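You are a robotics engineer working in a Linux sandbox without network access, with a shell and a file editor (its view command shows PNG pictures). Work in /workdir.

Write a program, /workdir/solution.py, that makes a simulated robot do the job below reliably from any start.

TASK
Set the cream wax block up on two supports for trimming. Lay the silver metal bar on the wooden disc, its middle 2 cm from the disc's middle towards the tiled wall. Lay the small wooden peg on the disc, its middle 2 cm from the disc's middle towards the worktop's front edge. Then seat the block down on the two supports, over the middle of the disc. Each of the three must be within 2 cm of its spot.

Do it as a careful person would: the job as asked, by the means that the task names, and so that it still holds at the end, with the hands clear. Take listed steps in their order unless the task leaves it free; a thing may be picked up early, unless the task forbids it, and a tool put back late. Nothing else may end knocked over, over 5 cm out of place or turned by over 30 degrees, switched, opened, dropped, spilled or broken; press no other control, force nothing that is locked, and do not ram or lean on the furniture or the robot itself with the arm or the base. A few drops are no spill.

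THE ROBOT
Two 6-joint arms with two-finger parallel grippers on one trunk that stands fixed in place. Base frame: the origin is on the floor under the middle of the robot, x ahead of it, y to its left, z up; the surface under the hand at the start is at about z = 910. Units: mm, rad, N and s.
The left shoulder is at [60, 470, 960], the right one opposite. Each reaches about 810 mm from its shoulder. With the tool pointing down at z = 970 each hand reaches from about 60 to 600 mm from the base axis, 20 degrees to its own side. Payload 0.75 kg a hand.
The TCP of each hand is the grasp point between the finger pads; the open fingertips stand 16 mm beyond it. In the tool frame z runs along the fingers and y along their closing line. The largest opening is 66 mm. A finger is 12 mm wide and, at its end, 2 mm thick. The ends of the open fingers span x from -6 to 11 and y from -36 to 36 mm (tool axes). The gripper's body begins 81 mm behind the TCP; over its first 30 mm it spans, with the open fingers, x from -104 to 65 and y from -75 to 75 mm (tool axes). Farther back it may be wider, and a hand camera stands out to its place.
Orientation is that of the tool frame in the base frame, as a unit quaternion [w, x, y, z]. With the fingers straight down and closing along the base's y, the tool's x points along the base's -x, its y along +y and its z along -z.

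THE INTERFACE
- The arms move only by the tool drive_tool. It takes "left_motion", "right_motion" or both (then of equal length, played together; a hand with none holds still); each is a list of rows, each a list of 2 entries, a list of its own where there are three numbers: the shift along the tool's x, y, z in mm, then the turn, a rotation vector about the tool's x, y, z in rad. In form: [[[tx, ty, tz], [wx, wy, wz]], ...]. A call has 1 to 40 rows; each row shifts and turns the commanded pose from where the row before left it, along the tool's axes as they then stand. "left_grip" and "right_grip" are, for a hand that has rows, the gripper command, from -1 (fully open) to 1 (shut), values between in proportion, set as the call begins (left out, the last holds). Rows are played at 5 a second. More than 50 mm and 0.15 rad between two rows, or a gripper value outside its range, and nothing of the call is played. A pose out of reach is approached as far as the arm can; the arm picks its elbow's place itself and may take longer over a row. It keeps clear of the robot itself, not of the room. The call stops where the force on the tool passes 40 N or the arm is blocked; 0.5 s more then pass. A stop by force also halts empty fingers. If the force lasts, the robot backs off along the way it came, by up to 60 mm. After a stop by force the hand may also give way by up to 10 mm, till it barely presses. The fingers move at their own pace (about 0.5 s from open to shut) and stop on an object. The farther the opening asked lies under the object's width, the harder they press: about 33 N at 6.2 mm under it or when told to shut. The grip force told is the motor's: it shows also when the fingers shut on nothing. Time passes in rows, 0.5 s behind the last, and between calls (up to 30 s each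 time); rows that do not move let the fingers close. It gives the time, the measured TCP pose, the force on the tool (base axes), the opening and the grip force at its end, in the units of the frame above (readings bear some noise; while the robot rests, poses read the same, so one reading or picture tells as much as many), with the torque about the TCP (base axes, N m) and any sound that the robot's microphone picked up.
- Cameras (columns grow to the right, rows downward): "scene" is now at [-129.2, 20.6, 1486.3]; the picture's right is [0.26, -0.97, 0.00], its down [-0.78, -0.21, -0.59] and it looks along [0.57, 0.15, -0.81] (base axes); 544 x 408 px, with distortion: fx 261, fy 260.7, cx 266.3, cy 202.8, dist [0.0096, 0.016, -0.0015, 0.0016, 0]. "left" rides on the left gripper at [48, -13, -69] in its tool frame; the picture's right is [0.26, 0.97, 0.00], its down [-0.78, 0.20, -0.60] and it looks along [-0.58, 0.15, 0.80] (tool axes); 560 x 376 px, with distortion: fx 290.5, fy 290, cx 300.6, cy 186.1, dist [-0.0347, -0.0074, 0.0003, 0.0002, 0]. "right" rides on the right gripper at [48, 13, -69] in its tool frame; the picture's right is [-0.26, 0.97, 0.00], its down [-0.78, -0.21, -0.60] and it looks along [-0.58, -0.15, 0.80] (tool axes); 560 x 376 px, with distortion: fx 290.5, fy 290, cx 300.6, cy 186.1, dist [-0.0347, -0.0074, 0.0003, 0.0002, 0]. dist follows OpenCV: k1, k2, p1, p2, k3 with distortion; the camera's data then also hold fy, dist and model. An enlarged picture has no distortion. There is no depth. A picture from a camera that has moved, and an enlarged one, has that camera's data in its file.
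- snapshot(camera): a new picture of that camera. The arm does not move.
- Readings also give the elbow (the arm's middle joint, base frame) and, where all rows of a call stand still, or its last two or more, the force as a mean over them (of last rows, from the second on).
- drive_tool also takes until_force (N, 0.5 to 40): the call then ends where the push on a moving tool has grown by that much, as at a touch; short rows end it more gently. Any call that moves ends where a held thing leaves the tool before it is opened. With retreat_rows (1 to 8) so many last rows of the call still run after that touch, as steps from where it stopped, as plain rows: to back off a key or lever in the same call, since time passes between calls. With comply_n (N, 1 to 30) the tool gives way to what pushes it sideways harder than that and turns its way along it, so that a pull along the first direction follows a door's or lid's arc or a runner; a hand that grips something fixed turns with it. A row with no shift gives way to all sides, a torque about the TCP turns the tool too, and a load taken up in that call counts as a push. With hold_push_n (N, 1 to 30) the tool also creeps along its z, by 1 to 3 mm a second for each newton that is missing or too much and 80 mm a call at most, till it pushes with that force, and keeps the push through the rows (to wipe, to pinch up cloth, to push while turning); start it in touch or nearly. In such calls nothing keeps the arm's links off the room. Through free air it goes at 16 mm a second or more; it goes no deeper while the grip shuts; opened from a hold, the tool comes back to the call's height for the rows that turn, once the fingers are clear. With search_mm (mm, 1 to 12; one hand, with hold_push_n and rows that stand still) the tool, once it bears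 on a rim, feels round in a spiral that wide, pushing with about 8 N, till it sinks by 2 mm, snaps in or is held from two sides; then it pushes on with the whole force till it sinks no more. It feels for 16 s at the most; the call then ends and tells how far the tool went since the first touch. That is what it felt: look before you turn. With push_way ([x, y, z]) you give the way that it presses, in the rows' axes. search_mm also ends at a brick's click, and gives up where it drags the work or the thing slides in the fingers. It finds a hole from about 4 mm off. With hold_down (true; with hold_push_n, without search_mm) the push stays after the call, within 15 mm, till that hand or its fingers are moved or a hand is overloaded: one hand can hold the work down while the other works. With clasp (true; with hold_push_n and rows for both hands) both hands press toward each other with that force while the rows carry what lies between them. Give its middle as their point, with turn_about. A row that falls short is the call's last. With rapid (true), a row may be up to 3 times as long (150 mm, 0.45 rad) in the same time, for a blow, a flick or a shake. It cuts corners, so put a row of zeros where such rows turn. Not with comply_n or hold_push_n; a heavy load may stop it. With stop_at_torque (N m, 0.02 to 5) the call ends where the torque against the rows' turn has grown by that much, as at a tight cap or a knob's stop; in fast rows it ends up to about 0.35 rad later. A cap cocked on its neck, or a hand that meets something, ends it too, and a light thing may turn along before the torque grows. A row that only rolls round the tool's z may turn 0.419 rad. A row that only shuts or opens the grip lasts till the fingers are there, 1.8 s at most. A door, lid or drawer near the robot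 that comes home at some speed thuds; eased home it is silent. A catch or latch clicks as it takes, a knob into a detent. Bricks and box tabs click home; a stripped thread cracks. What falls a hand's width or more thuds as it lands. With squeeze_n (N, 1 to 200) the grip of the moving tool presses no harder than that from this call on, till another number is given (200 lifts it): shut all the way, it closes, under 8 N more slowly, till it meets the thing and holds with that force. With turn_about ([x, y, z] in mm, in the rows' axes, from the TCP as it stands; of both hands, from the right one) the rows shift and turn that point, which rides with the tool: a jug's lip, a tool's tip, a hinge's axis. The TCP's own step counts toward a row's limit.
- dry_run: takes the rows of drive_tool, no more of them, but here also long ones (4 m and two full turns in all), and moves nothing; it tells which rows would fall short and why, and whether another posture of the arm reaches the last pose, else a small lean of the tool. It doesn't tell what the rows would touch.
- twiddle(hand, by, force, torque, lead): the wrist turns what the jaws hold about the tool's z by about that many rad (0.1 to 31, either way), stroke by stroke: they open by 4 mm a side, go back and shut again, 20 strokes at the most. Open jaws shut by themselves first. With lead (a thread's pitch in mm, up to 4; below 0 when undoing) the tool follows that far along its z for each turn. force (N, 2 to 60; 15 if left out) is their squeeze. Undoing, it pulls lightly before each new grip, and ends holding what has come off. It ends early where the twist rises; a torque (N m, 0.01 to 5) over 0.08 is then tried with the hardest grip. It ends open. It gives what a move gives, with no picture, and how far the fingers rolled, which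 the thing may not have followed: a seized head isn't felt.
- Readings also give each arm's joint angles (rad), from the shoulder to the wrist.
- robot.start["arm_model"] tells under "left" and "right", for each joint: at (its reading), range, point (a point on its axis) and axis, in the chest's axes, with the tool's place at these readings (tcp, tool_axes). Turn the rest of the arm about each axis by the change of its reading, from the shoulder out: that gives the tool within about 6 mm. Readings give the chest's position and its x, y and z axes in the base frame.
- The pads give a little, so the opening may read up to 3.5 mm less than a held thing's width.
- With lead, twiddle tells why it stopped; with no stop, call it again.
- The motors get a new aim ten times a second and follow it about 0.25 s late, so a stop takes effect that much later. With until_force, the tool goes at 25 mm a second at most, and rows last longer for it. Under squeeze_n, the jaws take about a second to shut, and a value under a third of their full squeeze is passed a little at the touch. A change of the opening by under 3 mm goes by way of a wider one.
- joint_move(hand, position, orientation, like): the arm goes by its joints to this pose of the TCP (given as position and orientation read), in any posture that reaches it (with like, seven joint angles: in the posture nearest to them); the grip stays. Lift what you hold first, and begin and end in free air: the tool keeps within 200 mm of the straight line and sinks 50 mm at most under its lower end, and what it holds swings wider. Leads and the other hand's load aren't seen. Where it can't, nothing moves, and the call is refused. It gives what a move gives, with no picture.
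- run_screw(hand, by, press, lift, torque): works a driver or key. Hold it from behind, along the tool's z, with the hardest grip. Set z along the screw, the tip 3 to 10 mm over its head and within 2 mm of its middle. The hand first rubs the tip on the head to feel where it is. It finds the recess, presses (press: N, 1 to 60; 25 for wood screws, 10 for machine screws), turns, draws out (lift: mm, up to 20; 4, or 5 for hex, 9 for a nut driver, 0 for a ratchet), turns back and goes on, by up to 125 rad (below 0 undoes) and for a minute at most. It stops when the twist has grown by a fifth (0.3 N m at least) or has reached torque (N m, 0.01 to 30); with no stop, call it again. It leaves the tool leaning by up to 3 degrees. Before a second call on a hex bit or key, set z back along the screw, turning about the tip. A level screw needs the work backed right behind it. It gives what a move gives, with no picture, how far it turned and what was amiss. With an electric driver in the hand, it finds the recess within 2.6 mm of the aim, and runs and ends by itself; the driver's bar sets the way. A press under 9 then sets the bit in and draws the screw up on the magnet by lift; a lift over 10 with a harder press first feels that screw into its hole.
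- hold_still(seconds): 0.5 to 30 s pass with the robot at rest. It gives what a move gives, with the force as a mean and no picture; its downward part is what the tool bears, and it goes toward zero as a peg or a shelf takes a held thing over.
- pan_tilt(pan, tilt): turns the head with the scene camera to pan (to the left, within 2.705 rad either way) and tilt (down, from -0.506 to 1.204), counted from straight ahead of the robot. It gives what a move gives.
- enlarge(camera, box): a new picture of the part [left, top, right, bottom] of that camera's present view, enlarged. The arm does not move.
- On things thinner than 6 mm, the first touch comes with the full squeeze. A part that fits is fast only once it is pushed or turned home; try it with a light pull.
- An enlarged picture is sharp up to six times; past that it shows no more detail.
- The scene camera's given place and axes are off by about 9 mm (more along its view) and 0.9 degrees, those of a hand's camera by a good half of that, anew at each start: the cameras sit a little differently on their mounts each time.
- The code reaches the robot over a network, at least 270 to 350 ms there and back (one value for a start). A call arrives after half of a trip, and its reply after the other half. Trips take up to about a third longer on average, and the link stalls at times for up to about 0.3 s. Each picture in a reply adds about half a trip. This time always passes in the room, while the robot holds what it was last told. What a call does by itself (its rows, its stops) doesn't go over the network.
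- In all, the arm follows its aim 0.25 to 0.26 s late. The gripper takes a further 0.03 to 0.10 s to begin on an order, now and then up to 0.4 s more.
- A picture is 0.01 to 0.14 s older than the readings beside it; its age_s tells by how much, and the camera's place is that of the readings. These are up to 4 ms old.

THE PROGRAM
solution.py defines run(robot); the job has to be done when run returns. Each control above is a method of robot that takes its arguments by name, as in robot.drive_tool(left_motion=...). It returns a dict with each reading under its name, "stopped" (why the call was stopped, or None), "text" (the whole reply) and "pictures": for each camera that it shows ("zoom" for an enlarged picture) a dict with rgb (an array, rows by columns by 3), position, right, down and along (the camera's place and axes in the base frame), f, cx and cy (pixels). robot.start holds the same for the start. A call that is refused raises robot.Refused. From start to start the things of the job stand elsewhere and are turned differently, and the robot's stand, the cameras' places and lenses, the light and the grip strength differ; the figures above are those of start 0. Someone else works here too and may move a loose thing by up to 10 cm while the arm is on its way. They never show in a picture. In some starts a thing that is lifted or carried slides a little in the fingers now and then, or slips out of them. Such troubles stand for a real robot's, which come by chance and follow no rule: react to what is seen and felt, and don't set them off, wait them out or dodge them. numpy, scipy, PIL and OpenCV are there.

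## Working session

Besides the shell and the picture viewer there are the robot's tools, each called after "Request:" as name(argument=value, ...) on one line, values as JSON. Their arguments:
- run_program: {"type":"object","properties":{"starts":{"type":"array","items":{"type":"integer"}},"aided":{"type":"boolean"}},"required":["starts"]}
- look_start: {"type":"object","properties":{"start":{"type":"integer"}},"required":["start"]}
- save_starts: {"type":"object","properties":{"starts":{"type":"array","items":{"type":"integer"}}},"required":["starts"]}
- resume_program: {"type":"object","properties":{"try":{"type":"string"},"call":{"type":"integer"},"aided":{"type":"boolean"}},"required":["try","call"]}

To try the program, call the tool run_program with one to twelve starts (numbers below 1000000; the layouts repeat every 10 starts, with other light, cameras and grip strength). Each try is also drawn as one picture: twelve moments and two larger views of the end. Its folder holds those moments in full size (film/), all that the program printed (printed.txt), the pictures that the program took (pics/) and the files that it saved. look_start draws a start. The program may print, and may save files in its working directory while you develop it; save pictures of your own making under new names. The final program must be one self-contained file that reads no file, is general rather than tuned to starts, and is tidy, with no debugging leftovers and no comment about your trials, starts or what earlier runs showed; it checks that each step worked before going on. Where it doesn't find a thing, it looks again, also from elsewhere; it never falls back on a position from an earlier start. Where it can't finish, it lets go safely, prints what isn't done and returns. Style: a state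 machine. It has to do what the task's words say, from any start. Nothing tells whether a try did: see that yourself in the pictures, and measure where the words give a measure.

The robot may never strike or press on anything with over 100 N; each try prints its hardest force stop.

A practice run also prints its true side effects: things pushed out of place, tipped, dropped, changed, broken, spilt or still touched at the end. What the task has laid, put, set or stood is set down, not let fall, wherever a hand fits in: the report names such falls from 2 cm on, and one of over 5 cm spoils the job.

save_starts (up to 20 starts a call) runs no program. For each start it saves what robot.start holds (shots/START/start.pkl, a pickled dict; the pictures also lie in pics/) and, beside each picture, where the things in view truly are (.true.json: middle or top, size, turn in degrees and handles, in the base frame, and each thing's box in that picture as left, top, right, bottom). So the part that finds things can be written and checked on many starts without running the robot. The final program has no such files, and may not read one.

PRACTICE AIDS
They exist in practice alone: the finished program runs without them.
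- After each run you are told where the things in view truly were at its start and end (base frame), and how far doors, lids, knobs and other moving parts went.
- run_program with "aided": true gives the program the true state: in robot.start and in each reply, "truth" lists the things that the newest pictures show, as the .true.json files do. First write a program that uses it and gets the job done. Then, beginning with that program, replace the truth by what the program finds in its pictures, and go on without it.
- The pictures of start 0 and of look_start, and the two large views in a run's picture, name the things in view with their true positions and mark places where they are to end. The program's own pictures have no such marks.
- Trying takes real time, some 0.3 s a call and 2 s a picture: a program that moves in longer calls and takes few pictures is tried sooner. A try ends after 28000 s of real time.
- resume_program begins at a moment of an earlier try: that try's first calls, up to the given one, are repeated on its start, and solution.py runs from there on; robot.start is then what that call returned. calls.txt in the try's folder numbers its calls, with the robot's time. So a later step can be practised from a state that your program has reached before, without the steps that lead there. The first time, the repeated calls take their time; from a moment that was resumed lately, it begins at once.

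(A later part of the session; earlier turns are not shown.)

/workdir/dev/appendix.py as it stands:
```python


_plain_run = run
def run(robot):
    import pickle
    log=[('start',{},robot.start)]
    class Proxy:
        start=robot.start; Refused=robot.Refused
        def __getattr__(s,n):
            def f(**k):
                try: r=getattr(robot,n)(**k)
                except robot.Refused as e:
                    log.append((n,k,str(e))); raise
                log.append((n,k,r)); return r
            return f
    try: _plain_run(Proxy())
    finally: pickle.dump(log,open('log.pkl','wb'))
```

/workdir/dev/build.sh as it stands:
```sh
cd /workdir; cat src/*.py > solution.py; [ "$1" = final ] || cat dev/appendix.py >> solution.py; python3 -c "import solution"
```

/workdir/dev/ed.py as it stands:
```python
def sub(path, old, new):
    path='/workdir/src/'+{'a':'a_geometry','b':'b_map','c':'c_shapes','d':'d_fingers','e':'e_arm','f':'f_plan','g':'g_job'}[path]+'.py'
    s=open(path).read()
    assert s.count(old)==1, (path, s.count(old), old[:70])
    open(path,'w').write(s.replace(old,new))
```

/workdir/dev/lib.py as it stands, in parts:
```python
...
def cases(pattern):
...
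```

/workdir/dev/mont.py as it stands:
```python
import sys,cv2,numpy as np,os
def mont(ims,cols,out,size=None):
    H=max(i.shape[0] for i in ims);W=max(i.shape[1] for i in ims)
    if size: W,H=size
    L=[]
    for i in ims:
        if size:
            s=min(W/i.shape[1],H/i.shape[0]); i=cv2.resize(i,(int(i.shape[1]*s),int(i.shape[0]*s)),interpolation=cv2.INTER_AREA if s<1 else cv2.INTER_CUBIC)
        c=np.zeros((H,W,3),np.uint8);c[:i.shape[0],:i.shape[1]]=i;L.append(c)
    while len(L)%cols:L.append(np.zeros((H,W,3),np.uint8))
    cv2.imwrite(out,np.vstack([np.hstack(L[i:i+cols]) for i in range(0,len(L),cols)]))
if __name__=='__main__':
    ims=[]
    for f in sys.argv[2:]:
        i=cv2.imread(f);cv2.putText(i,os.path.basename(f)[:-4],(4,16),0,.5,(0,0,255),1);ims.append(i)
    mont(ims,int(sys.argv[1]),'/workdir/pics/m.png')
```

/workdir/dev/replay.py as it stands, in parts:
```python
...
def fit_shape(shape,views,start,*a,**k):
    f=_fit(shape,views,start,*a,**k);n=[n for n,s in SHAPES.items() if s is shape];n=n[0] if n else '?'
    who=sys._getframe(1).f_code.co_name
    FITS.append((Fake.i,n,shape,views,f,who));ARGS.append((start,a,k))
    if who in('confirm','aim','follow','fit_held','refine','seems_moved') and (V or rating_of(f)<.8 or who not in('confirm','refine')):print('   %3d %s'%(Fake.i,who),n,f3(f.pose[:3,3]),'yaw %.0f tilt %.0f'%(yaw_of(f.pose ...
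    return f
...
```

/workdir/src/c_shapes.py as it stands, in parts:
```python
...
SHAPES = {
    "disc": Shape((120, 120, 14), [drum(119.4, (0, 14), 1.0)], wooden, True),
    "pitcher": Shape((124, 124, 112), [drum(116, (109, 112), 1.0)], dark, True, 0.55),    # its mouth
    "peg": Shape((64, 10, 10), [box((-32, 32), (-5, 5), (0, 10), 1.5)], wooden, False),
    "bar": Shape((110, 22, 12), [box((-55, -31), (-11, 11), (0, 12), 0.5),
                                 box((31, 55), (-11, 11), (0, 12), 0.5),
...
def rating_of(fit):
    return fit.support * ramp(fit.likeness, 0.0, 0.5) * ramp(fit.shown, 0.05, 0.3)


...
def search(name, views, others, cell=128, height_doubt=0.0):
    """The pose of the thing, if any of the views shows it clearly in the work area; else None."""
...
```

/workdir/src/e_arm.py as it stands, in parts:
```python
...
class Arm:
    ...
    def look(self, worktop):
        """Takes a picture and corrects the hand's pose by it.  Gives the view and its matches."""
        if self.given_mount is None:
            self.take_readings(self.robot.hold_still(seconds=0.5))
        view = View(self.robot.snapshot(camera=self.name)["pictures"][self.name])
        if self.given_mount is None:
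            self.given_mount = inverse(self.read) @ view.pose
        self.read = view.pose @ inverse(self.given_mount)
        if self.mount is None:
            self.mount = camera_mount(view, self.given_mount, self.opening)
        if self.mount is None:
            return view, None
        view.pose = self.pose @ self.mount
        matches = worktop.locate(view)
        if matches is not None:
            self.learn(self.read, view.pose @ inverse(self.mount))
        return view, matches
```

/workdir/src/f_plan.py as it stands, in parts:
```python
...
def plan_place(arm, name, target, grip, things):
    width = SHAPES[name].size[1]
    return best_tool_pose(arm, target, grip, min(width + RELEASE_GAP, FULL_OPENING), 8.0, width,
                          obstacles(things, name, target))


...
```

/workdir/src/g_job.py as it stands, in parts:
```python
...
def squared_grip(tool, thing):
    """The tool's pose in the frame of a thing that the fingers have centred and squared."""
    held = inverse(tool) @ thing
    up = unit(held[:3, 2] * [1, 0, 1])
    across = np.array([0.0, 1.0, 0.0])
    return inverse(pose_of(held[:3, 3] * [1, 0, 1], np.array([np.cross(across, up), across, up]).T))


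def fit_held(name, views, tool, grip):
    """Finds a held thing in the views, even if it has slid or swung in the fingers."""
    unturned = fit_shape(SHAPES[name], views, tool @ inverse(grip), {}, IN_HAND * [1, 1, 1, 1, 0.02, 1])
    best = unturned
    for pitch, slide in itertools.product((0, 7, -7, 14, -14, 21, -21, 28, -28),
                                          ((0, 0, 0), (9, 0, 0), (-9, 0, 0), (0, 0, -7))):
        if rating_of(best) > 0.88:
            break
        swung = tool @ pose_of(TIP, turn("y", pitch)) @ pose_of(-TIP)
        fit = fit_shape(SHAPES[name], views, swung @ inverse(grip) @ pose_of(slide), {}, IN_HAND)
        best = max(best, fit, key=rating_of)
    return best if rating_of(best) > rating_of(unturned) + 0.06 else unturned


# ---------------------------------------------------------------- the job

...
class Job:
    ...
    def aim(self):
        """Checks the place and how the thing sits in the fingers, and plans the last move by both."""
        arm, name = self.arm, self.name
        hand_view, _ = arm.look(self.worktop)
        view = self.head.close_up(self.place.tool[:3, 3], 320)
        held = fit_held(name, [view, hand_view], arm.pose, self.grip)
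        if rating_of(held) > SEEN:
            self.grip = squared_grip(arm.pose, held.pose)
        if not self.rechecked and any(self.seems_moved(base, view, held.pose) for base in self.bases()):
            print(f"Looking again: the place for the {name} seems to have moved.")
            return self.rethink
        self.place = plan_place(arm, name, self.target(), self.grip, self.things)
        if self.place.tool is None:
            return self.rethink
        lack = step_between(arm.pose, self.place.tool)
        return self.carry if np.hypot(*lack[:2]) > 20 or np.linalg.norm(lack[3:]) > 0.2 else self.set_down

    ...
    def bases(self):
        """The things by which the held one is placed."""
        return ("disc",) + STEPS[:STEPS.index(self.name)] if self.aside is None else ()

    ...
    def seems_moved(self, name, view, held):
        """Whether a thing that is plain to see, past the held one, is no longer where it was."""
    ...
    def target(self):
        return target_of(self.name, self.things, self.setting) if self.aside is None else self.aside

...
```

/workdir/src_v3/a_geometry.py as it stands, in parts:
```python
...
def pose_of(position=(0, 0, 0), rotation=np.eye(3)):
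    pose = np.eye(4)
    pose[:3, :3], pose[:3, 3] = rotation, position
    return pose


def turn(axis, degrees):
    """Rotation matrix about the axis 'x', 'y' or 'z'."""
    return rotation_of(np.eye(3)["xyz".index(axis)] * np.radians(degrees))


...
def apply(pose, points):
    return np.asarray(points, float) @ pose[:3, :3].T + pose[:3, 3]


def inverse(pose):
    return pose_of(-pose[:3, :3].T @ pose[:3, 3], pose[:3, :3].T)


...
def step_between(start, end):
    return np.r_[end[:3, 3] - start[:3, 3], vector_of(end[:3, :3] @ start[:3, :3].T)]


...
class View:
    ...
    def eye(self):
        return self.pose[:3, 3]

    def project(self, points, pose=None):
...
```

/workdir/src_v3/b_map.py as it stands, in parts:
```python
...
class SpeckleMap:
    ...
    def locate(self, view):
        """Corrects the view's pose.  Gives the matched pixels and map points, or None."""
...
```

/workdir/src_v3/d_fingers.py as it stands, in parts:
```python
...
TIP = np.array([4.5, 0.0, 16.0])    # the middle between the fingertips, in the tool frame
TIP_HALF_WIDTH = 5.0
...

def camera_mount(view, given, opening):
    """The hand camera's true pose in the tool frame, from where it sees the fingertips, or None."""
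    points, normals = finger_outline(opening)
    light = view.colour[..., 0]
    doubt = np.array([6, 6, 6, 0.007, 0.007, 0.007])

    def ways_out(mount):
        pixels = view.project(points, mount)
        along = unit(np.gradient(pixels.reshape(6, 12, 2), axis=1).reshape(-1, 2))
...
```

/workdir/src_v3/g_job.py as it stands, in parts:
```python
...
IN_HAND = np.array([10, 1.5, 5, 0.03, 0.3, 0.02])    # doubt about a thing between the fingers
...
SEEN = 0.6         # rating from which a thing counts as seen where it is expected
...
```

```bash
cd /workdir/dev && cat > t23.py <<'E'
from lib import *
def held_cases():
    seen=set();L={}
    for d,i,n,who,views,start,a,f in cases('*'):
        if who=='fit_held' and (d,i) not in seen:
            seen.add((d,i))
            if d=='011_start41' and i>140 or d.startswith('010') and i>75: continue
            try: L[d]=L.get(d) or pickle.load(open('/workdir/runs/%s/looks.pkl'%d,'rb'))[1]
            except FileNotFoundError: continue
            l=[x for x in L[d] if x[0]==i-1][0]
            yield d,i,n,views(),start,l[3],l[4]
def zone(view,tool):
    (x0,y0),(x1,y1)=view.project(apply(tool,TIP+[[TIP_HALF_WIDTH+1,-20,2],[TIP_HALF_WIDTH+1,20,2]]))
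    y,x=np.indices(view.robot.shape)
    return y>y0+(x-x0)*(y1-y0)/(x1-x0)
if __name__=='__main__':
  ims=[]
  for k,(d,i,n,V,start,tool,m) in enumerate(held_cases()):
    if k%7==0 or (d,i)==('011_start41',31):
        v=V[1];im=v.rgb[:,:,::-1].copy();z=zone(v,tool);im[(v.robot>0)&z,2]=150;im[(v.robot>0)&~z,1]=150;im[np.diff(z,axis=0,prepend=z[:1])]=255
        ims.append(cv2.resize(im,None,fx=.6,fy=.6))
  mont(ims,5,'/workdir/pics/m.png')
E
python3 t23.py
```

```text
(no output)
```

View /workdir/pics/m.png

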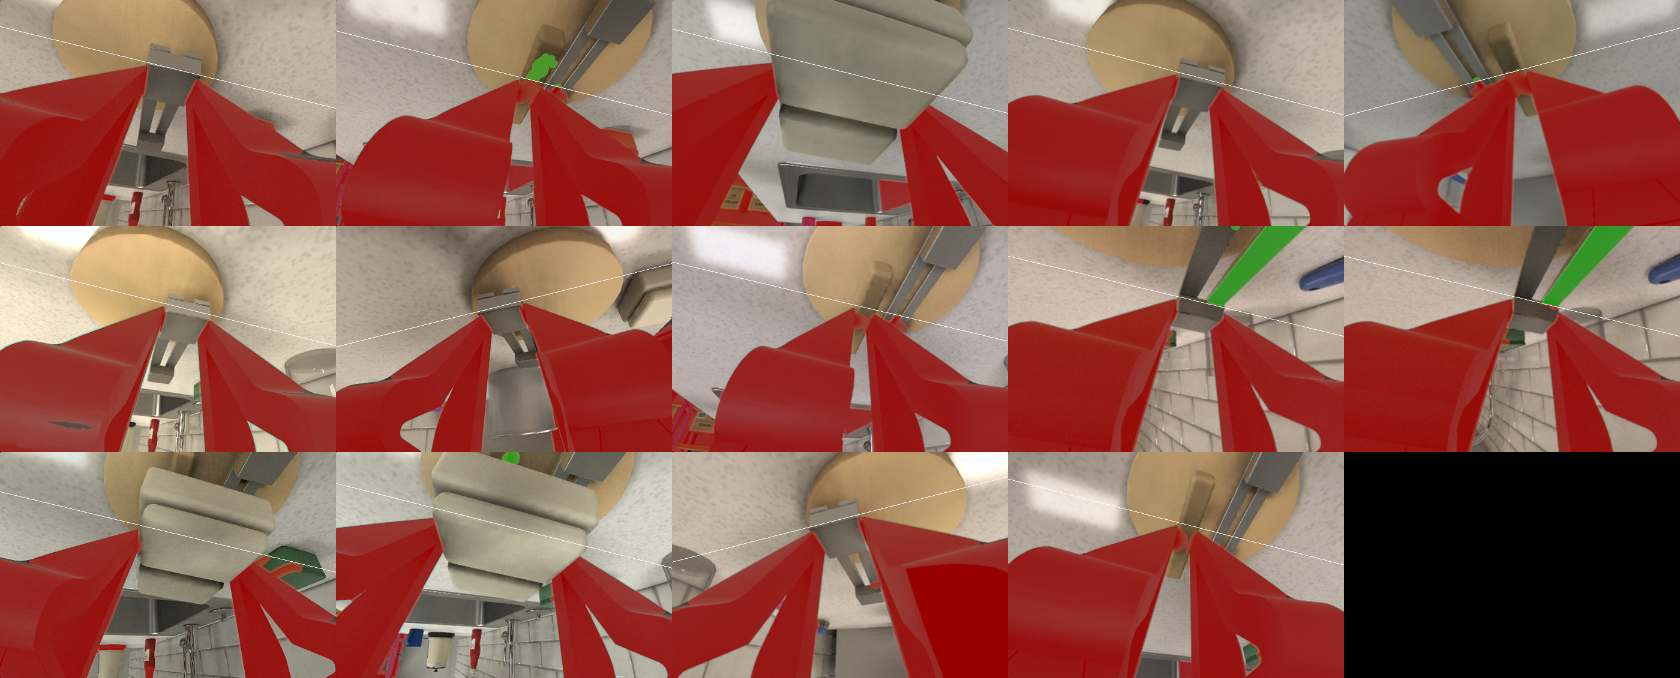

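```bash
cd /workdir && cat > /tmp/e.py <<'E'
from ed import sub
sub('d','''def camera_mount(view, given, opening):''','''def finger_zone(view, mount):
    """The part of a hand camera's picture in which the fingers can be: from their tips down."""
    (x0, y0), (x1, y1) = view.project(TIP + [[TIP_HALF_WIDTH + 1, y, 2] for y in (-20, 20)], mount)
    y, x = np.indices(view.robot.shape)
    return y > y0 + (x - x0) * (y1 - y0) / (x1 - x0)


def camera_mount(view, given, opening):''')
sub('e','''        matches = worktop.locate(view)
''','''        matches = worktop.locate(view)
        view.robot *= finger_zone(view, self.mount)
''')
s=open('/workdir/src/g_job.py').read()
a=s.index('def fit_held(');b=s.index('# ---------------------------------------------------------------- the job')
s=s[:a]+'''def held_pose(name, views, tool, grip):
    """Where a held thing is: as it was gripped, unless the views show that it has slid or swung."""
    shape, gripped = SHAPES[name], tool @ inverse(grip)

    def belief(fit):
        slip = step_between(np.eye(4), inverse(gripped) @ fit.pose)
        return rating_of(fit._replace(shown=1)) - 0.004 * np.linalg.norm(slip[:3]) - 0.4 * abs(slip[4])

    best = fit_shape(shape, views, gripped, {}, IN_HAND * [1, 1, 1, 1, 0.02, 1])
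    for pitch, slide in itertools.product((0, 7, -7, 14, -14, 21, -21),
                                          ((0, 0, 0), (0, 0, -7), (9, 0, 0), (-9, 0, 0))):
        if belief(best) > 0.87:
            break
        swung = tool @ pose_of(TIP, turn("y", pitch)) @ pose_of(-TIP)
        best = max(best, fit_shape(shape, views, swung @ inverse(grip) @ pose_of(slide), {}, IN_HAND),
                   key=belief)
    return best.pose if belief(best) > SEEN else gripped


'''+s[b:]
open('/workdir/src/g_job.py','w').write(s)
sub('g','''        held = fit_held(name, [view, hand_view], arm.pose, self.grip)
        if rating_of(held) > SEEN:
            self.grip = squared_grip(arm.pose, held.pose)
        if not self.rechecked and any(self.seems_moved(base, view, held.pose) for base in self.bases()):
''','''        held = held_pose(name, [view, hand_view], arm.pose, self.grip)
        self.grip = squared_grip(arm.pose, held)
        if not self.rechecked and any(self.seems_moved(base, view, held) for base in self.bases()):
''')
E
PYTHONPATH=dev python3 /tmp/e.py; sed -i "s/    who=sys._getframe(1).f_code.co_name/    who=sys._getframe(1).f_code.co_name.replace('held_pose','fit_held')/" dev/replay.py
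cd dev; cat > t24.py <<'E'
from t23 import *
rng=np.random.default_rng(0)
part=int(sys.argv[1])
for k,(d,i,n,V,start,tool,m) in enumerate(held_cases()):
    if k%2!=part:continue
    V[1].robot*=zone(V[1],tool)
    grip=inverse(start)@tool
    p=held_pose(n,V,tool,grip)
    def s(a,b): st=step_between(np.eye(4),inverse(a)@b);return np.r_[st[:3],np.degrees(st[4])]
    base=s(start,p);bad=[]
    for t in range(3):
        pitch=rng.uniform(-15,15);sl=np.array([rng.uniform(-10,10),0,rng.uniform(0,8)])*(t>0)
        st2=tool@pose_of(TIP,turn('y',pitch*(t!=1)))@pose_of(-TIP)@inverse(tool)@p@pose_of(sl)
        e=s(p,held_pose(n,V,tool,inverse(st2)@tool))
        if np.abs(e).max()>4: bad.append(e.round())
    if np.abs(base).max()>3 or bad: print(d[2:],'%3d %-5s'%(i,n),m,base,*bad,flush=True)
print(k)
E
(timeout 570 python3 t24.py 0 > /tmp/a & timeout 570 python3 t24.py 1 > /tmp/b; wait); cat /tmp/a /tmp/b | sort -k3,3
```

```text
85
0_start39  31 bar   155 [-3.65  0.17  1.95  0.25] [-1.  6.  8.  3.]
1_start40  31 bar   148 [-1.34  0.18 -1.52  4.27]
1_start41  41 bar   104 [ 2.45  0.2  -7.04  1.66] [-2.  0. 11. 10.]
1_start41  82 bar   135 [-2.34  0.2   0.74 -0.01] [-1. -1. 14. 14.]
1_start41 124 bar   67 [ 0.09 -0.83  1.24 -0.03] [-1. -1.  7.  6.] [-2. -2. 10.  9.] [-2. -2. 10.  9.]
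1_start46  30 bar   107 [-1.25  0.49  3.22 -0.44]
7_start23  32 bar   74 [-2.5   0.18 -0.07  3.32]
7_start24  44 bar   163 [-3.44 -0.33  1.61  0.03]
8_start26  34 bar   123 [-3.81 -0.56  0.89  0.03]
8_start28  33 bar   115 [-0.34  0.67  0.71  3.09]
8_start29  33 bar   135 [-3.79 -0.03  0.47  0.15] [-0.  1.  2.  8.]
9_start28  30 bar   122 [-0.95  0.26 -6.31 10.81]
1_start40  80 block 102 [-0.94  0.02 -3.69 -0.15]
1_start47 102 block 0 [-3.22 -0.03 -4.91  4.17] [-3.  2.  6. 10.]
7_start23  73 block 250 [ 0.89  0.38 -7.17 -0.59] [ 2. -0. -1. -5.]
8_start29  83 block 95 [ -1.32   0.55 -10.1    0.64]
0_start35  50 peg   134 [7.58 0.13 1.3  0.37] [-5.  1.  3.  6.] [-6.  1.  4.  5.]
0_start35  70 peg   139 [-5.89 -0.55 -0.67 -0.31]
0_start39  54 peg   167 [3.81 0.24 3.87 7.85] [-4.  0.  2.  1.]
0_start39  73 peg   103 [ 0.58 -0.17  1.32  0.01] [9. 0. 2. 7.]
1_start40  50 peg   171 [ 0.83  0.56 -0.99 -7.27] [-1.  3.  1.  6.]
1_start40  53 peg   188 [ 2.54  2.1  -2.47  0.93] [ -1.  -2.   1. -18.]
1_start45  49 peg   124 [ 0.9  -0.2   2.66 -0.  ] [-1.  1.  5.  9.]
1_start47  60 peg   87 [ 1.05 -0.24  0.68 -5.21] [-0.  0.  2.  5.] [-0.  1.  2.  5.]
7_start22  57 peg   67 [-1.65  0.2   1.22 -0.06] [-0. -0.  5. 10.]
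7_start24  66 peg   143 [0.15 0.13 1.2  0.01] [-0.  0.  4. 10.] [-0. -1.  4.  8.]
8_start21  53 peg   67 [0.2  0.19 2.1  0.02] [-1. -1.  5. 12.] [-0. -1.  5. 10.]
8_start25  52 peg   148 [-0.78 -0.08  0.67  0.06] [ 1.  0. -1. -5.]
8_start26  55 peg   152 [-0.25  0.02  0.26  0.28] [-1. -1.  5. 13.]
8_start29  55 peg   143 [ 0.42 -0.07 -0.51  0.  ] [-1.  1.  4.  8.]
9_start30  49 peg   153 [ 0.26  0.5   1.19 -5.18] [-0. -0.  2.  5.] [-0. -0.  2.  5.]Traceback (most recent call last):
  File "/workdir/dev/t24.py", line 14, in <module>
    e=s(p,held_pose(n,V,tool,inverse(st2)@tool))
          ~~~~~~~~~^^^^^^^^^^^^^^^^^^^^^^^^^^^^
  File "/workdir/src/g_job.py", line 55, in held_pose
    best = max(best, fit_shape(shape, views, swung @ inverse(grip) @ pose_of(slide), {}, IN_HAND),
                     ~~~~~~~~~^^^^^^^^^^^^^^^^^^^^^^^^^^^^^^^^^^^^^^^^^^^^^^^^^^^^^^^^^^^^^^^^^^^
  File "/workdir/src/c_shapes.py", line 224, in fit_shape
    marks.append(Marks(view, points, normals, *edges_near(
                                               ~~~~~~~~~~^
        view, apply(pose, points), normals @ pose[:3, :3].T, span, others)))
        ^^^^^^^^^^^^^^^^^^^^^^^^^^^^^^^^^^^^^^^^^^^^^^^^^^^^^^^^^^^^^^^^^^
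  File "/workdir/src/c_shapes.py", line 196, in edges_near
    jump = sample(view.colour, line + gap) - sample(view.colour, line - gap)
           ~~~~~~^^^^^^^^^^^^^^^^^^^^^^^^^
  File "/workdir/src/a_geometry.py", line 173, in sample
    return cv2.remap(image, pixels.astype(np.float32), None, cv2.INTER_LINEAR,
           ~~~~~~~~~^^^^^^^^^^^^^^^^^^^^^^^^^^^^^^^^^^^^^^^^^^^^^^^^^^^^^^^^^^
                     borderMode=cv2.BORDER_REPLICATE)
                     ^^^^^^^^^^^^^^^^^^^^^^^^^^^^^^^^
cv2.error: OpenCV(4.12.0) /io/opencv/modules/imgproc/src/imgwarp.cpp:1703: error: (-215:Assertion failed) !_map1.empty() in function 'remap'
```

```bash
cd /workdir && cat > /tmp/e.py <<'E'
from ed import sub
sub('g','return best.pose if belief(best) > SEEN else gripped','return best.pose if belief(best) > 0.81 else gripped')
sub('g','if belief(best) > 0.87:','if belief(best) > 0.88:')
sub('c','''    all_points, all_normals = [], []
''','''    pieces = []
''')
sub('c','''        way = np.arange(spacing / 2, ends[-1], spacing)
''','''        way = np.arange(min(spacing, ends[-1]) / 2, ends[-1], spacing)
''')
sub('c','''        all_points.append(points[shown])
        all_normals.append(normals[shown])
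    return np.vstack(all_points), np.vstack(all_normals)
''','''        pieces.append((points, normals, shown))
    points, normals, shown = map(np.concatenate, zip(*pieces))
    return (points[shown], normals[shown]) if shown.any() else (points, normals)
''')
E
PYTHONPATH=dev python3 /tmp/e.py; cd dev; (timeout 570 python3 t24.py 0 > /tmp/a & timeout 570 python3 t24.py 1 > /tmp/b; wait); cat /tmp/a /tmp/b | sort -k3,3
```

```text
85
85
0_start39  31 bar   155 [-3.65  0.17  1.95  0.25] [-1.  6.  8.  3.]
1_start40  31 bar   148 [-1.34  0.18 -1.52  4.27] [-10.  -0.  14. -13.]
1_start41  31 bar   131 [-2.85  0.91  1.68  1.05] [  9.  -0.   0. -10.]
1_start41  41 bar   104 [ 2.51 -0.41 -3.85 -4.09] [  2.   1. -11. -12.] [  2.   1. -11. -12.] [-3. -2. 13. 10.]
1_start41  82 bar   135 [-2.37  0.06  1.18  0.43] [-1. -1. 14. 15.] [ 6. -0. 11.  6.]
1_start41  92 bar   83 [-0.21 -0.44 -0.5  -0.67] [-2. -0. 16. 15.] [ 6. -0. 11.  6.]
1_start41 114 bar   140 [-2.3   0.95  0.95 -0.03] [  0.   0.  -9. -12.]
1_start41 124 bar   67 [ 0.09 -0.83  1.24 -0.03] [-2. -2.  9.  7.] [-2. -2. 10.  9.] [-2. -2. 10.  9.]
1_start44  30 bar   134 [-1.18 -0.28  0.47  0.14] [-2. -0. -9. 13.]
1_start46  30 bar   107 [-1.25  0.49  3.22 -0.44]
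1_start47  31 bar   82 [-0.73  0.52  1.87  0.27] [10.  0. 10. -3.]
7_start23  32 bar   74 [-2.5   0.18 -0.07  3.32]
7_start24  44 bar   163 [-3.44 -0.33  1.61  0.03] [-3.  0. -8. 14.]
8_start26  34 bar   123 [-3.81 -0.56  0.89  0.03] [  1.  -0.  15. -12.]
8_start28  33 bar   115 [-0.34  0.67  0.71  3.09] [  8.   0.  16. -11.]
8_start29  33 bar   135 [-3.79 -0.03  0.47  0.15] [-0.  1.  2.  8.]
9_start27  31 bar   100 [ 1.01 -0.61  1.17  0.11] [ -0.   0.  10. -13.]
9_start28  30 bar   122 [-0.95  0.26 -6.31 10.81] [ -4.  -0.  11. -15.]
9_start30  30 bar   127 [-1.68  0.56  2.31  0.21] [ -4.  -0.  12. -13.]
9_start34  31 bar   130 [-0.14 -0.8   1.42  0.27] [ -2.  -0. -11.  15.] [ 8. -0. -6. 14.]
9_start34  50 bar   89 [-1.06  1.2   0.86  0.38] [ -2.   0. -10.  15.]
1_start40  80 block 102 [-0.94  0.02 -3.69 -0.15]
1_start47  79 block 0 [ 0.  0. -0. -0.] [  1.   0.  -0. -10.] [-4.  0.  6. -0.] [-4.  0.  3. 12.]
1_start47 102 block 0 [-0. -0.  0. -0.] [-1. -0.  0. 10.] [-9. -0.  0.  0.] [-6. -0.  8.  2.]
1_start47 105 block 0 [-0.  0.  0. -0.] [-1.  0.  1. 10.] [-9.  0.  0. -0.] [-6.  0.  8.  2.]
7_start23  73 block 250 [ 0.89  0.38 -7.17 -0.59] [ 2. -0. -1. -5.]
8_start21  75 block 0 [-0.14  0.    0.93  0.15] [-1.  0.  1. 12.] [ 7.  0.  6. -0.] [ 8.  0.  1. -8.]
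8_start29  83 block 95 [ -1.32   0.55 -10.1    0.64]
0_start35  50 peg   134 [2.23 0.58 3.73 7.04] [-5.  1.  3.  3.]
0_start35  70 peg   139 [-5.89 -0.55 -0.67 -0.31]
0_start39  54 peg   167 [-0.  0.  0. -0.] [  2.  -0.  -1. -13.] [-3.  1.  7. 10.]
0_start39  73 peg   103 [ 0.58 -0.17  1.32  0.01] [9. 0. 2. 7.]
1_start40  50 peg   171 [ 0. -0. -0.  0.] [-1. -0.  0. 11.] [ -9.  -0.   5. -13.]
1_start40  53 peg   188 [ 2.54  2.1  -2.47  0.93] [ 0. -0.  6. -1.]
1_start40  56 peg   174 [ 0.2  -0.06  0.75 -0.66] [-0. -0.  0.  4.] [-4. -0.  6. -0.] [ 0. -0.  6. -1.]
1_start44  82 peg   127 [ 0.6   0.01  1.81 -0.03] [-0. -0.  3.  7.]
1_start45  49 peg   124 [ 0.9  -0.2   2.66 -0.  ] [-1.  1.  5.  9.]
1_start46  51 peg   138 [ 1.9   0.07  2.12 -4.07]
1_start47  60 peg   87 [ 1.05 -0.24  0.68 -5.21] [-0.  0.  2.  5.] [-0.  1.  2.  5.]
7_start22  57 peg   67 [-1.65  0.2   1.22 -0.06] [ 6. -0.  7.  0.]
7_start24  66 peg   143 [0.15 0.13 1.2  0.01] [-0.  0.  4. 10.] [-0. -1.  4.  8.]
8_start21  53 peg   67 [0.2  0.19 2.1  0.02] [-1. -1.  5. 12.] [ 7. -0.  6.  0.]
8_start25  52 peg   148 [-0.78 -0.08  0.67  0.06] [ 1.  0. -1. -5.]
8_start26  55 peg   152 [-0.25  0.02  0.26  0.28] [-1. -1.  4.  9.]
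8_start29  55 peg   143 [ 0.42 -0.07 -0.51  0.  ] [-1.  1.  4.  8.]
9_start30  49 peg   153 [ 0.26  0.5   1.19 -5.18] [-0. -0.  2.  5.] [-0. -0.  2.  5.]
```

```bash
cd /workdir && cat > /tmp/e.py <<'E'
from ed import sub
sub('g','return best.pose if belief(best) > 0.81 else gripped','return best.pose if best.support > 0.84 and belief(best) > SEEN else gripped')
sub('g','0.004 * np.linalg.norm(slip[:3]) - 0.4 * abs','0.003 * np.linalg.norm(slip[:3]) - 0.3 * abs')
E
PYTHONPATH=dev python3 /tmp/e.py; cd dev; (timeout 570 python3 t24.py 0 > /tmp/a & timeout 570 python3 t24.py 1 > /tmp/b; wait); cat /tmp/a /tmp/b | sort -k3,3 | grep -v peg; grep -c peg /tmp/a /tmp/b; grep "carry\|aim\|set_down" ../runs/011_start40/trace.txt | head
```

```text
85
85
0_start39  31 bar   155 [-3.65  0.17  1.95  0.25] [-1.  6.  8.  3.]
1_start40  31 bar   148 [-1.34  0.18 -1.52  4.27]
1_start41  31 bar   131 [-2.85  0.91  1.68  1.05] [  9.  -0.   0. -10.]
1_start41  41 bar   104 [ 2.45  0.2  -7.04  1.66] [-2.  0. 11. 10.]
1_start41  82 bar   135 [-2.37  0.06  1.18  0.43] [-1. -1. 14. 15.]
1_start41  92 bar   83 [-0.21 -0.44 -0.5  -0.67] [-2. -0. 16. 15.] [  4.   0.  -9. -19.] [-2. -0. 18. 16.]
1_start41 124 bar   67 [ 0.09 -0.83  1.24 -0.03] [-1. -2.  6.  6.] [-2. -2. 10.  9.] [-2. -2. 10.  9.]
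1_start46  30 bar   107 [-1.25  0.49  3.22 -0.44]
7_start23  32 bar   74 [-2.5   0.18 -0.07  3.32]
7_start24  44 bar   163 [-3.44 -0.33  1.61  0.03]
8_start26  34 bar   123 [-3.81 -0.56  0.89  0.03]
8_start28  33 bar   115 [-0.34  0.67  0.71  3.09]
8_start29  33 bar   135 [-3.79 -0.03  0.47  0.15] [-0.  1.  2.  8.]
9_start28  30 bar   122 [-0.95  0.26 -6.31 10.81]
1_start40  80 block 102 [-0.94  0.02 -3.69 -0.15]
1_start47  79 block 0 [ 0.  0. -0. -0.] [  1.   0.  -0. -10.] [-4.  0.  6. -0.] [-4.  0.  3. 12.]
1_start47 102 block 0 [-0. -0.  0. -0.] [-1. -0.  0. 10.] [-9. -0.  0.  0.] [-6. -0.  8.  2.]
1_start47 105 block 0 [-9.88 -4.22 -6.11 -9.58]
7_start23  73 block 250 [ 0.89  0.38 -7.17 -0.59] [ 2. -0. -1. -5.]
8_start29  83 block 95 [ -1.32   0.55 -10.1    0.64]
/tmp/a:8
/tmp/b:10
31 t72 set_down [593.0 233.4 945.9] (h-85 l26 r3)
56 t118 set_down [557.2 186.8 944.0] (h-86 l16 r3)
80 t162 set_down [572.2 187.8 964.1] (h-85 l22 r6)
```

```bash
cd /workdir && sed -n 30,62p src/g_job.py && grep -n "def aim" -A 42 src/g_job.py
```

```text
# ---------------------------------------------------------------- a thing in the hand

def squared_grip(tool, thing):
    """The tool's pose in the frame of a thing that the fingers have centred and squared."""
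    held = inverse(tool) @ thing
    up = unit(held[:3, 2] * [1, 0, 1])
    across = np.array([0.0, 1.0, 0.0])
    return inverse(pose_of(held[:3, 3] * [1, 0, 1], np.array([np.cross(across, up), across, up]).T))


def held_pose(name, views, tool, grip):
    """Where a held thing is: as it was gripped, unless the views show that it has slid or swung."""
    shape, gripped = SHAPES[name], tool @ inverse(grip)

    def belief(fit):
        slip = step_between(np.eye(4), inverse(gripped) @ fit.pose)
        return rating_of(fit._replace(shown=1)) - 0.003 * np.linalg.norm(slip[:3]) - 0.3 * abs(slip[4])

    best = fit_shape(shape, views, gripped, {}, IN_HAND * [1, 1, 1, 1, 0.02, 1])
    for pitch, slide in itertools.product((0, 7, -7, 14, -14, 21, -21),
                                          ((0, 0, 0), (0, 0, -7), (9, 0, 0), (-9, 0, 0))):
        if belief(best) > 0.88:
            break
        swung = tool @ pose_of(TIP, turn("y", pitch)) @ pose_of(-TIP)
        best = max(best, fit_shape(shape, views, swung @ inverse(grip) @ pose_of(slide), {}, IN_HAND),
                   key=belief)
    return best.pose if best.support > 0.84 and belief(best) > SEEN else gripped


# ---------------------------------------------------------------- the job

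NEEDED = ("disc", "block", "bar", "peg")    # in the order in which they are looked for
236:    def aim(self):
237-        """Checks the place and how the thing sits in the fingers, and plans the last move by both."""
238-        arm, name = self.arm, self.name
239-        hand_view, _ = arm.look(self.worktop)
240-        view = self.head.close_up(self.place.tool[:3, 3], 320)
241-        held = held_pose(name, [view, hand_view], arm.pose, self.grip)
242-        self.grip = squared_grip(arm.pose, held)
243-        if not self.rechecked and any(self.seems_moved(base, view, held) for base in self.bases()):
244-            print(f"Looking again: the place for the {name} seems to have moved.")
245-            return self.rethink
246-        self.place = plan_place(arm, name, self.target(), self.grip, self.things)
247-        if self.place.tool is None:
248-            return self.rethink
249-        lack = step_between(arm.pose, self.place.tool)
250-        return self.carry if np.hypot(*lack[:2]) > 20 or np.linalg.norm(lack[3:]) > 0.2 else self.set_down
251-
252-    def rethink(self):
253-        """Backs off with the thing, looks again, and finds a way to its place, else to a free spot."""
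254-        self.convey(self.pick.tool)
255-        views, self.rechecked = self.head.overview(), True
256-        found = all([self.confirm(base, views) or self.seek(base, views) for base in self.bases()])
257-        spots = free_spots(self.name, self.pick.tool[:3, 3], self.bare, self.things)
258-        if found and self.aside is None and self.undone()[0] == self.name:
259-            spots = itertools.chain([None], spots)
260-            if self.name == "bar":
261-                self.setting = choose_setting(self.arms, self.things)
262-        for self.aside in spots:
263-            self.place = plan_place(self.arm, self.name, self.target(), self.grip, self.things)
264-            if self.place.cost < 10:
265-                return self.carry
266-        raise CannotFinish(f"no way to set the {self.name} down")
267-
268-    def set_down(self):
269-        """Lowers the thing till it bears, lets go and withdraws."""
270-        self.lower(self.place.tool)
271-        self.things[self.name] = resting_pose(self.name, self.arm.pose @ inverse(self.grip), self.things)
272-        if self.aside is None:
273-            self.laid.add(self.name)
274-        self.clear_off()
275-        return self.check
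276-
277-    def check(self):
278-        """Looks at what was set down, and at what lies near it."""
```

```bash
cd /workdir && cat > /tmp/e.py <<'E'
from ed import sub
sub('g','''        self.place = plan_place(arm, name, self.target(), self.grip, self.things)
        if self.place.tool is None:
            return self.rethink
''','''        for grip in (self.grip, righted(self.grip, self.pick.grip)):
            self.place = plan_place(arm, name, self.target(), grip, self.things)
            if self.place.tool is not None:
                break
        else:
            return self.rethink
''')
sub('g','''def held_pose(''','''def righted(grip, first_grip):
    """The grip on a thing that has swung, once setting it down has turned it back in the fingers."""
    rotation = first_grip[:3, :3]
    return pose_of(apply(grip, TIP) - rotation @ TIP, rotation)


def held_pose(''')
E
PYTHONPATH=dev python3 /tmp/e.py; sh dev/build.sh
cat > dev/brief.py <<'E'
import sys,re
for d in sys.argv[1:]:
    print('==',d)
    for l in open('/workdir/runs/%s/trace.txt'%d):
        if re.search(r'fit_held|seems_moved|refine pitcher| choose ',l) or (' look ' in l and 'None' not in l): continue
        print(l.rstrip()[:150])
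E
```

```text
(no output)
```

Request:
run_program(starts=[41,47,51,61,52,53,54,57])

```text
start 41: the program ran to its end; ended at 198 s after 90 calls; force stops 0; side effects: none; picture: runs/012_start41/film.png
truly, at the start (base frame, mm): wick centring bar middle [443.0, -1.0, 916.0], turned 90.0 degrees; large wooden lid middle [646.0, 212.0, 917.0], turned 90.0 degrees; plain wooden peg middle [461.0, 110.0, 915.0], turned 180.0 degrees; soy wax block middle [483.0, 214.0, 924.0], turned 180.0 degrees; used pitcher middle [671.0, 406.0, 966.0], turned 110.0 degrees; microwave time dial middle [441.0, 672.0, 1007.0], turned to -0.0 degrees (shut 0.0, open 330.0); microwave start button middle [450.0, 650.0, 899.0], slid to -0.0 (shut 0.0, open 2.0); microwave stop button middle [450.0, 694.0, 899.0], slid to -0.0 (shut 0.0, open 2.0); dish brush middle [798.0, 300.0, 930.0], turned 90.0 degrees
truly, at the end (base frame, mm): wick centring bar middle [665.0, 211.0, 930.0], turned 111.0 degrees; large wooden lid middle [644.0, 211.0, 917.0], turned 90.0 degrees; plain wooden peg middle [629.0, 205.0, 929.0], turned -159.0 degrees; soy wax block middle [644.0, 201.0, 949.0], turned 111.0 degrees; microwave time dial middle [441.0, 672.0, 1007.0], turned to -0.0 degrees (shut 0.0, open 330.0); microwave stop button middle [450.0, 694.0, 899.0], slid to -0.0 (shut 0.0, open 2.0); used pitcher middle [671.0, 406.0, 966.0], turned 110.0 degrees
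truly, parts that move: microwave time dial turns from 0 (shut) to 330 (open) degrees: -0 at the start, -0 to -0 on the way, -0 at the end; microwave start button slides from 0 (shut) to 2 (open) mm: -0 at the start, -0 to -0 on the way, -0 at the end; microwave stop button slides from 0 (shut) to 2 (open) mm: -0 at the start, -0 to -0 on the way, -0 at the end; wash-up unit cupboard door turns from 0 (shut) to 94 (open) degrees: 0 at the start, 0 to 0 on the way, 0 at the end
Looking again: the peg is not where it was.
Done: the block is seated on the bar and the peg.

start 47: the program ran to its end; ended at 175 s after 77 calls; force stops 0; side effects: none; picture: runs/012_start47/film.png
truly, at the start (base frame, mm): wick centring bar middle [314.0, -221.0, 916.0], turned 90.0 degrees; large wooden lid middle [572.0, -151.0, 917.0], turned 90.0 degrees; plain wooden peg middle [466.0, -182.0, 915.0], turned -180.0 degrees; soy wax block middle [317.0, -27.0, 924.0], turned -180.0 degrees; used pitcher middle [509.0, 239.0, 966.0], turned 110.0 degrees
truly, at the end (base frame, mm): wick centring bar middle [592.0, -151.0, 930.0], turned 85.0 degrees; large wooden lid middle [570.0, -151.0, 917.0], turned 90.0 degrees; plain wooden peg middle [553.0, -149.0, 929.0], turned 175.0 degrees; soy wax block middle [570.0, -147.0, 949.0], turned -95.0 degrees; microwave time dial middle [440.0, 472.0, 1007.0], turned to -0.0 degrees (shut 0.0, open 330.0); microwave start button middle [450.0, 450.0, 899.0], slid to -0.0 (shut 0.0, open 2.0); microwave stop button middle [450.0, 494.0, 899.0], slid to -0.0 (shut 0.0, open 2.0); microwave door middle [466.0, 716.0, 1001.0], turned to 0.0 degrees (shut 0.0, open 100.0); used pitcher middle [509.0, 239.0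, 966.0], turned 110.0 degrees
truly, parts that move: microwave time dial turns from 0 (shut) to 330 (open) degrees: -0 at the start, -0 to -0 on the way, -0 at the end; microwave start button slides from 0 (shut) to 2 (open) mm: -0 at the start, -0 to -0 on the way, -0 at the end; microwave stop button slides from 0 (shut) to 2 (open) mm: -0 at the start, -0 to -0 on the way, -0 at the end; microwave door turns from 0 (shut) to 100 (open) degrees: 0 at the start, 0 to 0 on the way, 0 at the end; wash-up unit cupboard door turns from 0 (shut) to 94 (open) degrees: 0 at the start, 0 to 0 on the way, 0 at the end
Done: the block is seated on the bar and the peg.

start 51: the program ran to its end; ended at 174 s after 78 calls; force stops 0; side effects: none; picture: runs/012_start51/film.png
truly, at the start (base frame, mm): wick centring bar middle [443.0, -1.0, 916.0], turned 90.0 degrees; large wooden lid middle [646.0, 212.0, 917.0], turned 90.0 degrees; plain wooden peg middle [461.0, 110.0, 915.0], turned 180.0 degrees; soy wax block middle [483.0, 214.0, 924.0], turned 180.0 degrees; used pitcher middle [671.0, 406.0, 966.0], turned 110.0 degrees; microwave time dial middle [441.0, 672.0, 1007.0], turned to -0.0 degrees (shut 0.0, open 330.0); microwave start button middle [450.0, 650.0, 899.0], slid to -0.0 (shut 0.0, open 2.0); microwave stop button middle [450.0, 694.0, 899.0], slid to -0.0 (shut 0.0, open 2.0)
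truly, at the end (base frame, mm): wick centring bar middle [665.0, 213.0, 930.0], turned 105.0 degrees; large wooden lid middle [646.0, 212.0, 917.0], turned 90.0 degrees; plain wooden peg middle [625.0, 207.0, 929.0], turned -165.0 degrees; soy wax block middle [640.0, 205.0, 949.0], turned 106.0 degrees; microwave time dial middle [441.0, 672.0, 1007.0], turned to -0.0 degrees (shut 0.0, open 330.0); microwave stop button middle [450.0, 694.0, 899.0], slid to -0.0 (shut 0.0, open 2.0); used pitcher middle [671.0, 406.0, 966.0], turned 110.0 degrees
truly, parts that move: microwave time dial turns from 0 (shut) to 330 (open) degrees: -0 at the start, -0 to -0 on the way, -0 at the end; microwave start button slides from 0 (shut) to 2 (open) mm: -0 at the start, -0 to -0 on the way, -0 at the end; microwave stop button slides from 0 (shut) to 2 (open) mm: -0 at the start, -0 to -0 on the way, -0 at the end; wash-up unit cupboard door turns from 0 (shut) to 94 (open) degrees: 0 at the start, 0 to 0 on the way, 0 at the end
Done: the block is seated on the bar and the peg.

start 61: the program ran to its end; ended at 178 s after 81 calls; force stops 0; side effects: none; picture: runs/012_start61/film.png
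truly, at the start (base frame, mm): wick centring bar middle [443.0, -1.0, 916.0], turned 90.0 degrees; large wooden lid middle [646.0, 212.0, 917.0], turned 90.0 degrees; plain wooden peg middle [461.0, 110.0, 915.0], turned 180.0 degrees; soy wax block middle [483.0, 214.0, 924.0], turned 180.0 degrees; used pitcher middle [671.0, 406.0, 966.0], turned 110.0 degrees; microwave time dial middle [441.0, 672.0, 1007.0], turned to -0.0 degrees (shut 0.0, open 330.0); microwave start button middle [450.0, 650.0, 899.0], slid to -0.0 (shut 0.0, open 2.0); microwave stop button middle [450.0, 694.0, 899.0], slid to -0.0 (shut 0.0, open 2.0); dish brush middle [798.0, 300.0, 930.0], turned 90.0 degrees
truly, at the end (base frame, mm): wick centring bar middle [664.0, 215.0, 930.0], turned 111.0 degrees; large wooden lid middle [646.0, 212.0, 917.0], turned 90.0 degrees; plain wooden peg middle [630.0, 208.0, 929.0], turned -158.0 degrees; soy wax block middle [643.0, 203.0, 949.0], turned 111.0 degrees; microwave time dial middle [441.0, 672.0, 1007.0], turned to -0.0 degrees (shut 0.0, open 330.0); microwave stop button middle [450.0, 694.0, 899.0], slid to -0.0 (shut 0.0, open 2.0); used pitcher middle [671.0, 406.0, 966.0], turned 110.0 degrees
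truly, parts that move: microwave time dial turns from 0 (shut) to 330 (open) degrees: -0 at the start, -0 to -0 on the way, -0 at the end; microwave start button slides from 0 (shut) to 2 (open) mm: -0 at the start, -0 to -0 on the way, -0 at the end; microwave stop button slides from 0 (shut) to 2 (open) mm: -0 at the start, -0 to -0 on the way, -0 at the end; wash-up unit cupboard door turns from 0 (shut) to 94 (open) degrees: 0 at the start, 0 to 0 on the way, 0 at the end
Done: the block is seated on the bar and the peg.

start 52: the program ran to its end; ended at 176 s after 77 calls; force stops 0; side effects: none; picture: runs/012_start52/film.png
truly, at the start (base frame, mm): wick centring bar middle [440.0, 11.0, 918.0], turned 90.0 degrees; large wooden lid middle [599.0, 175.0, 917.0], turned 90.0 degrees; plain wooden peg middle [380.0, 45.0, 915.0], turned 180.0 degrees; soy wax block middle [351.0, 262.0, 924.0], turned 180.0 degrees; mug middle [478.0, -880.0, 957.0], turned 120.0 degrees; used pitcher middle [509.0, 465.0, 966.0], turned 110.0 degrees; washing-up liquid middle [798.0, -720.0, 1022.0], turned -90.0 degrees
truly, at the end (base frame, mm): wick centring bar middle [620.0, 175.0, 930.0], turned 101.0 degrees; large wooden lid middle [599.0, 174.0, 917.0], turned 90.0 degrees; plain wooden peg middle [580.0, 168.0, 929.0], turned -169.0 degrees; soy wax block middle [596.0, 168.0, 949.0], turned 101.0 degrees; used pitcher middle [509.0, 465.0, 966.0], turned 110.0 degrees
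truly, parts that move: wash-up unit cupboard door turns from 0 (shut) to 94 (open) degrees: 0 at the start, 0 to 0 on the way, 0 at the end
Done: the block is seated on the bar and the peg.

start 53: the program ran to its end; ended at 169 s after 78 calls; force stops 0; side effects: none; picture: runs/012_start53/film.png
truly, at the start (base frame, mm): wick centring bar middle [335.0, -64.0, 916.0], turned 90.0 degrees; large wooden lid middle [466.0, 148.0, 917.0], turned 90.0 degrees; plain wooden peg middle [492.0, -21.0, 915.0], turned 180.0 degrees; soy wax block middle [318.0, 317.0, 924.0], turned 180.0 degrees; used pitcher middle [542.0, 406.0, 966.0], turned 110.0 degrees
truly, at the end (base frame, mm): wick centring bar middle [487.0, 147.0, 930.0], turned 91.0 degrees; large wooden lid middle [466.0, 148.0, 917.0], turned 90.0 degrees; plain wooden peg middle [447.0, 146.0, 929.0], turned -178.0 degrees; soy wax block middle [465.0, 148.0, 949.0], turned 91.0 degrees; microwave time dial middle [441.0, 672.0, 1007.0], turned to -0.0 degrees (shut 0.0, open 330.0); used pitcher middle [542.0, 406.0, 966.0], turned 110.0 degrees; microwave stop button middle [450.0, 694.0, 899.0], slid to -0.0 (shut 0.0, open 2.0)
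truly, parts that move: microwave time dial turns from 0 (shut) to 330 (open) degrees: -0 at the start, -0 to -0 on the way, -0 at the end; microwave start button slides from 0 (shut) to 2 (open) mm: -0 at the start, -0 to -0 on the way, -0 at the end; microwave stop button slides from 0 (shut) to 2 (open) mm: -0 at the start, -0 to -0 on the way, -0 at the end; wash-up unit cupboard door turns from 0 (shut) to 94 (open) degrees: 0 at the start, 0 to 0 on the way, 0 at the end
Done: the block is seated on the bar and the peg.

start 54: the program ran to its end; ended at 216 s after 98 calls; force stops 0; side effects: none; picture: runs/012_start54/film.png
truly, at the start (base frame, mm): wick centring bar middle [489.0, -83.0, 918.0], turned 90.0 degrees; large wooden lid middle [593.0, 144.0, 917.0], turned 90.0 degrees; plain wooden peg middle [284.0, 17.0, 915.0], turned -180.0 degrees; soy wax block middle [354.0, 221.0, 924.0], turned -180.0 degrees; used pitcher middle [509.0, 375.0, 966.0], turned 110.0 degrees
truly, at the end (base frame, mm): wick centring bar middle [610.0, 145.0, 930.0], turned 106.0 degrees; large wooden lid middle [593.0, 144.0, 917.0], turned 90.0 degrees; plain wooden peg middle [573.0, 141.0, 929.0], turned -163.0 degrees; soy wax block middle [587.0, 137.0, 949.0], turned 106.0 degrees; used pitcher middle [509.0, 375.0, 966.0], turned 110.0 degrees; microwave stop button middle [449.0, 794.0, 899.0], slid to -0.0 (shut 0.0, open 2.0)
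truly, parts that move: microwave start button slides from 0 (shut) to 2 (open) mm: -0 at the start, -0 to -0 on the way, -0 at the end; microwave stop button slides from 0 (shut) to 2 (open) mm: -0 at the start, -0 to -0 on the way, -0 at the end; tap spout turns from 0 (shut) to 60 (open) degrees: 0 at the start, 0 to 0 on the way, 0 at the end; wash-up unit cupboard door turns from 0 (shut) to 94 (open) degrees: 0 at the start, 0 to 0 on the way, 0 at the end
Done: the block is seated on the bar and the peg.

start 57: the program ran to its end; ended at 174 s after 76 calls; force stops 0; side effects: none; picture: runs/012_start57/film.png
truly, at the start (base frame, mm): wick centring bar middle [314.0, -221.0, 916.0], turned 90.0 degrees; large wooden lid middle [572.0, -151.0, 917.0], turned 90.0 degrees; plain wooden peg middle [466.0, -182.0, 915.0], turned 180.0 degrees; soy wax block middle [317.0, -27.0, 924.0], turned -180.0 degrees; used pitcher middle [509.0, 239.0, 966.0], turned 110.0 degrees
truly, at the end (base frame, mm): wick centring bar middle [592.0, -151.0, 930.0], turned 84.0 degrees; large wooden lid middle [572.0, -151.0, 917.0], turned 90.0 degrees; plain wooden peg middle [553.0, -150.0, 929.0], turned 174.0 degrees; soy wax block middle [569.0, -149.0, 949.0], turned -96.0 degrees; microwave time dial middle [441.0, 472.0, 1007.0], turned to -0.0 degrees (shut 0.0, open 330.0); microwave start button middle [450.0, 450.0, 899.0], slid to -0.0 (shut 0.0, open 2.0); microwave stop button middle [450.0, 494.0, 899.0], slid to -0.0 (shut 0.0, open 2.0); microwave door middle [466.0, 716.0, 1001.0], turned to 0.0 degrees (shut 0.0, open 100.0); used pitcher middle [509.0, 239.0, 966.0], turned 110.0 degrees
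truly, parts that move: microwave time dial turns from 0 (shut) to 330 (open) degrees: -0 at the start, -0 to -0 on the way, -0 at the end; microwave start button slides from 0 (shut) to 2 (open) mm: -0 at the start, -0 to -0 on the way, -0 at the end; microwave stop button slides from 0 (shut) to 2 (open) mm: -0 at the start, -0 to -0 on the way, -0 at the end; microwave door turns from 0 (shut) to 100 (open) degrees: 0 at the start, 0 to 0 on the way, 0 at the end; wash-up unit cupboard door turns from 0 (shut) to 94 (open) degrees: 0 at the start, 0 to 0 on the way, 0 at the end
Done: the block is seated on the bar and the peg.
```

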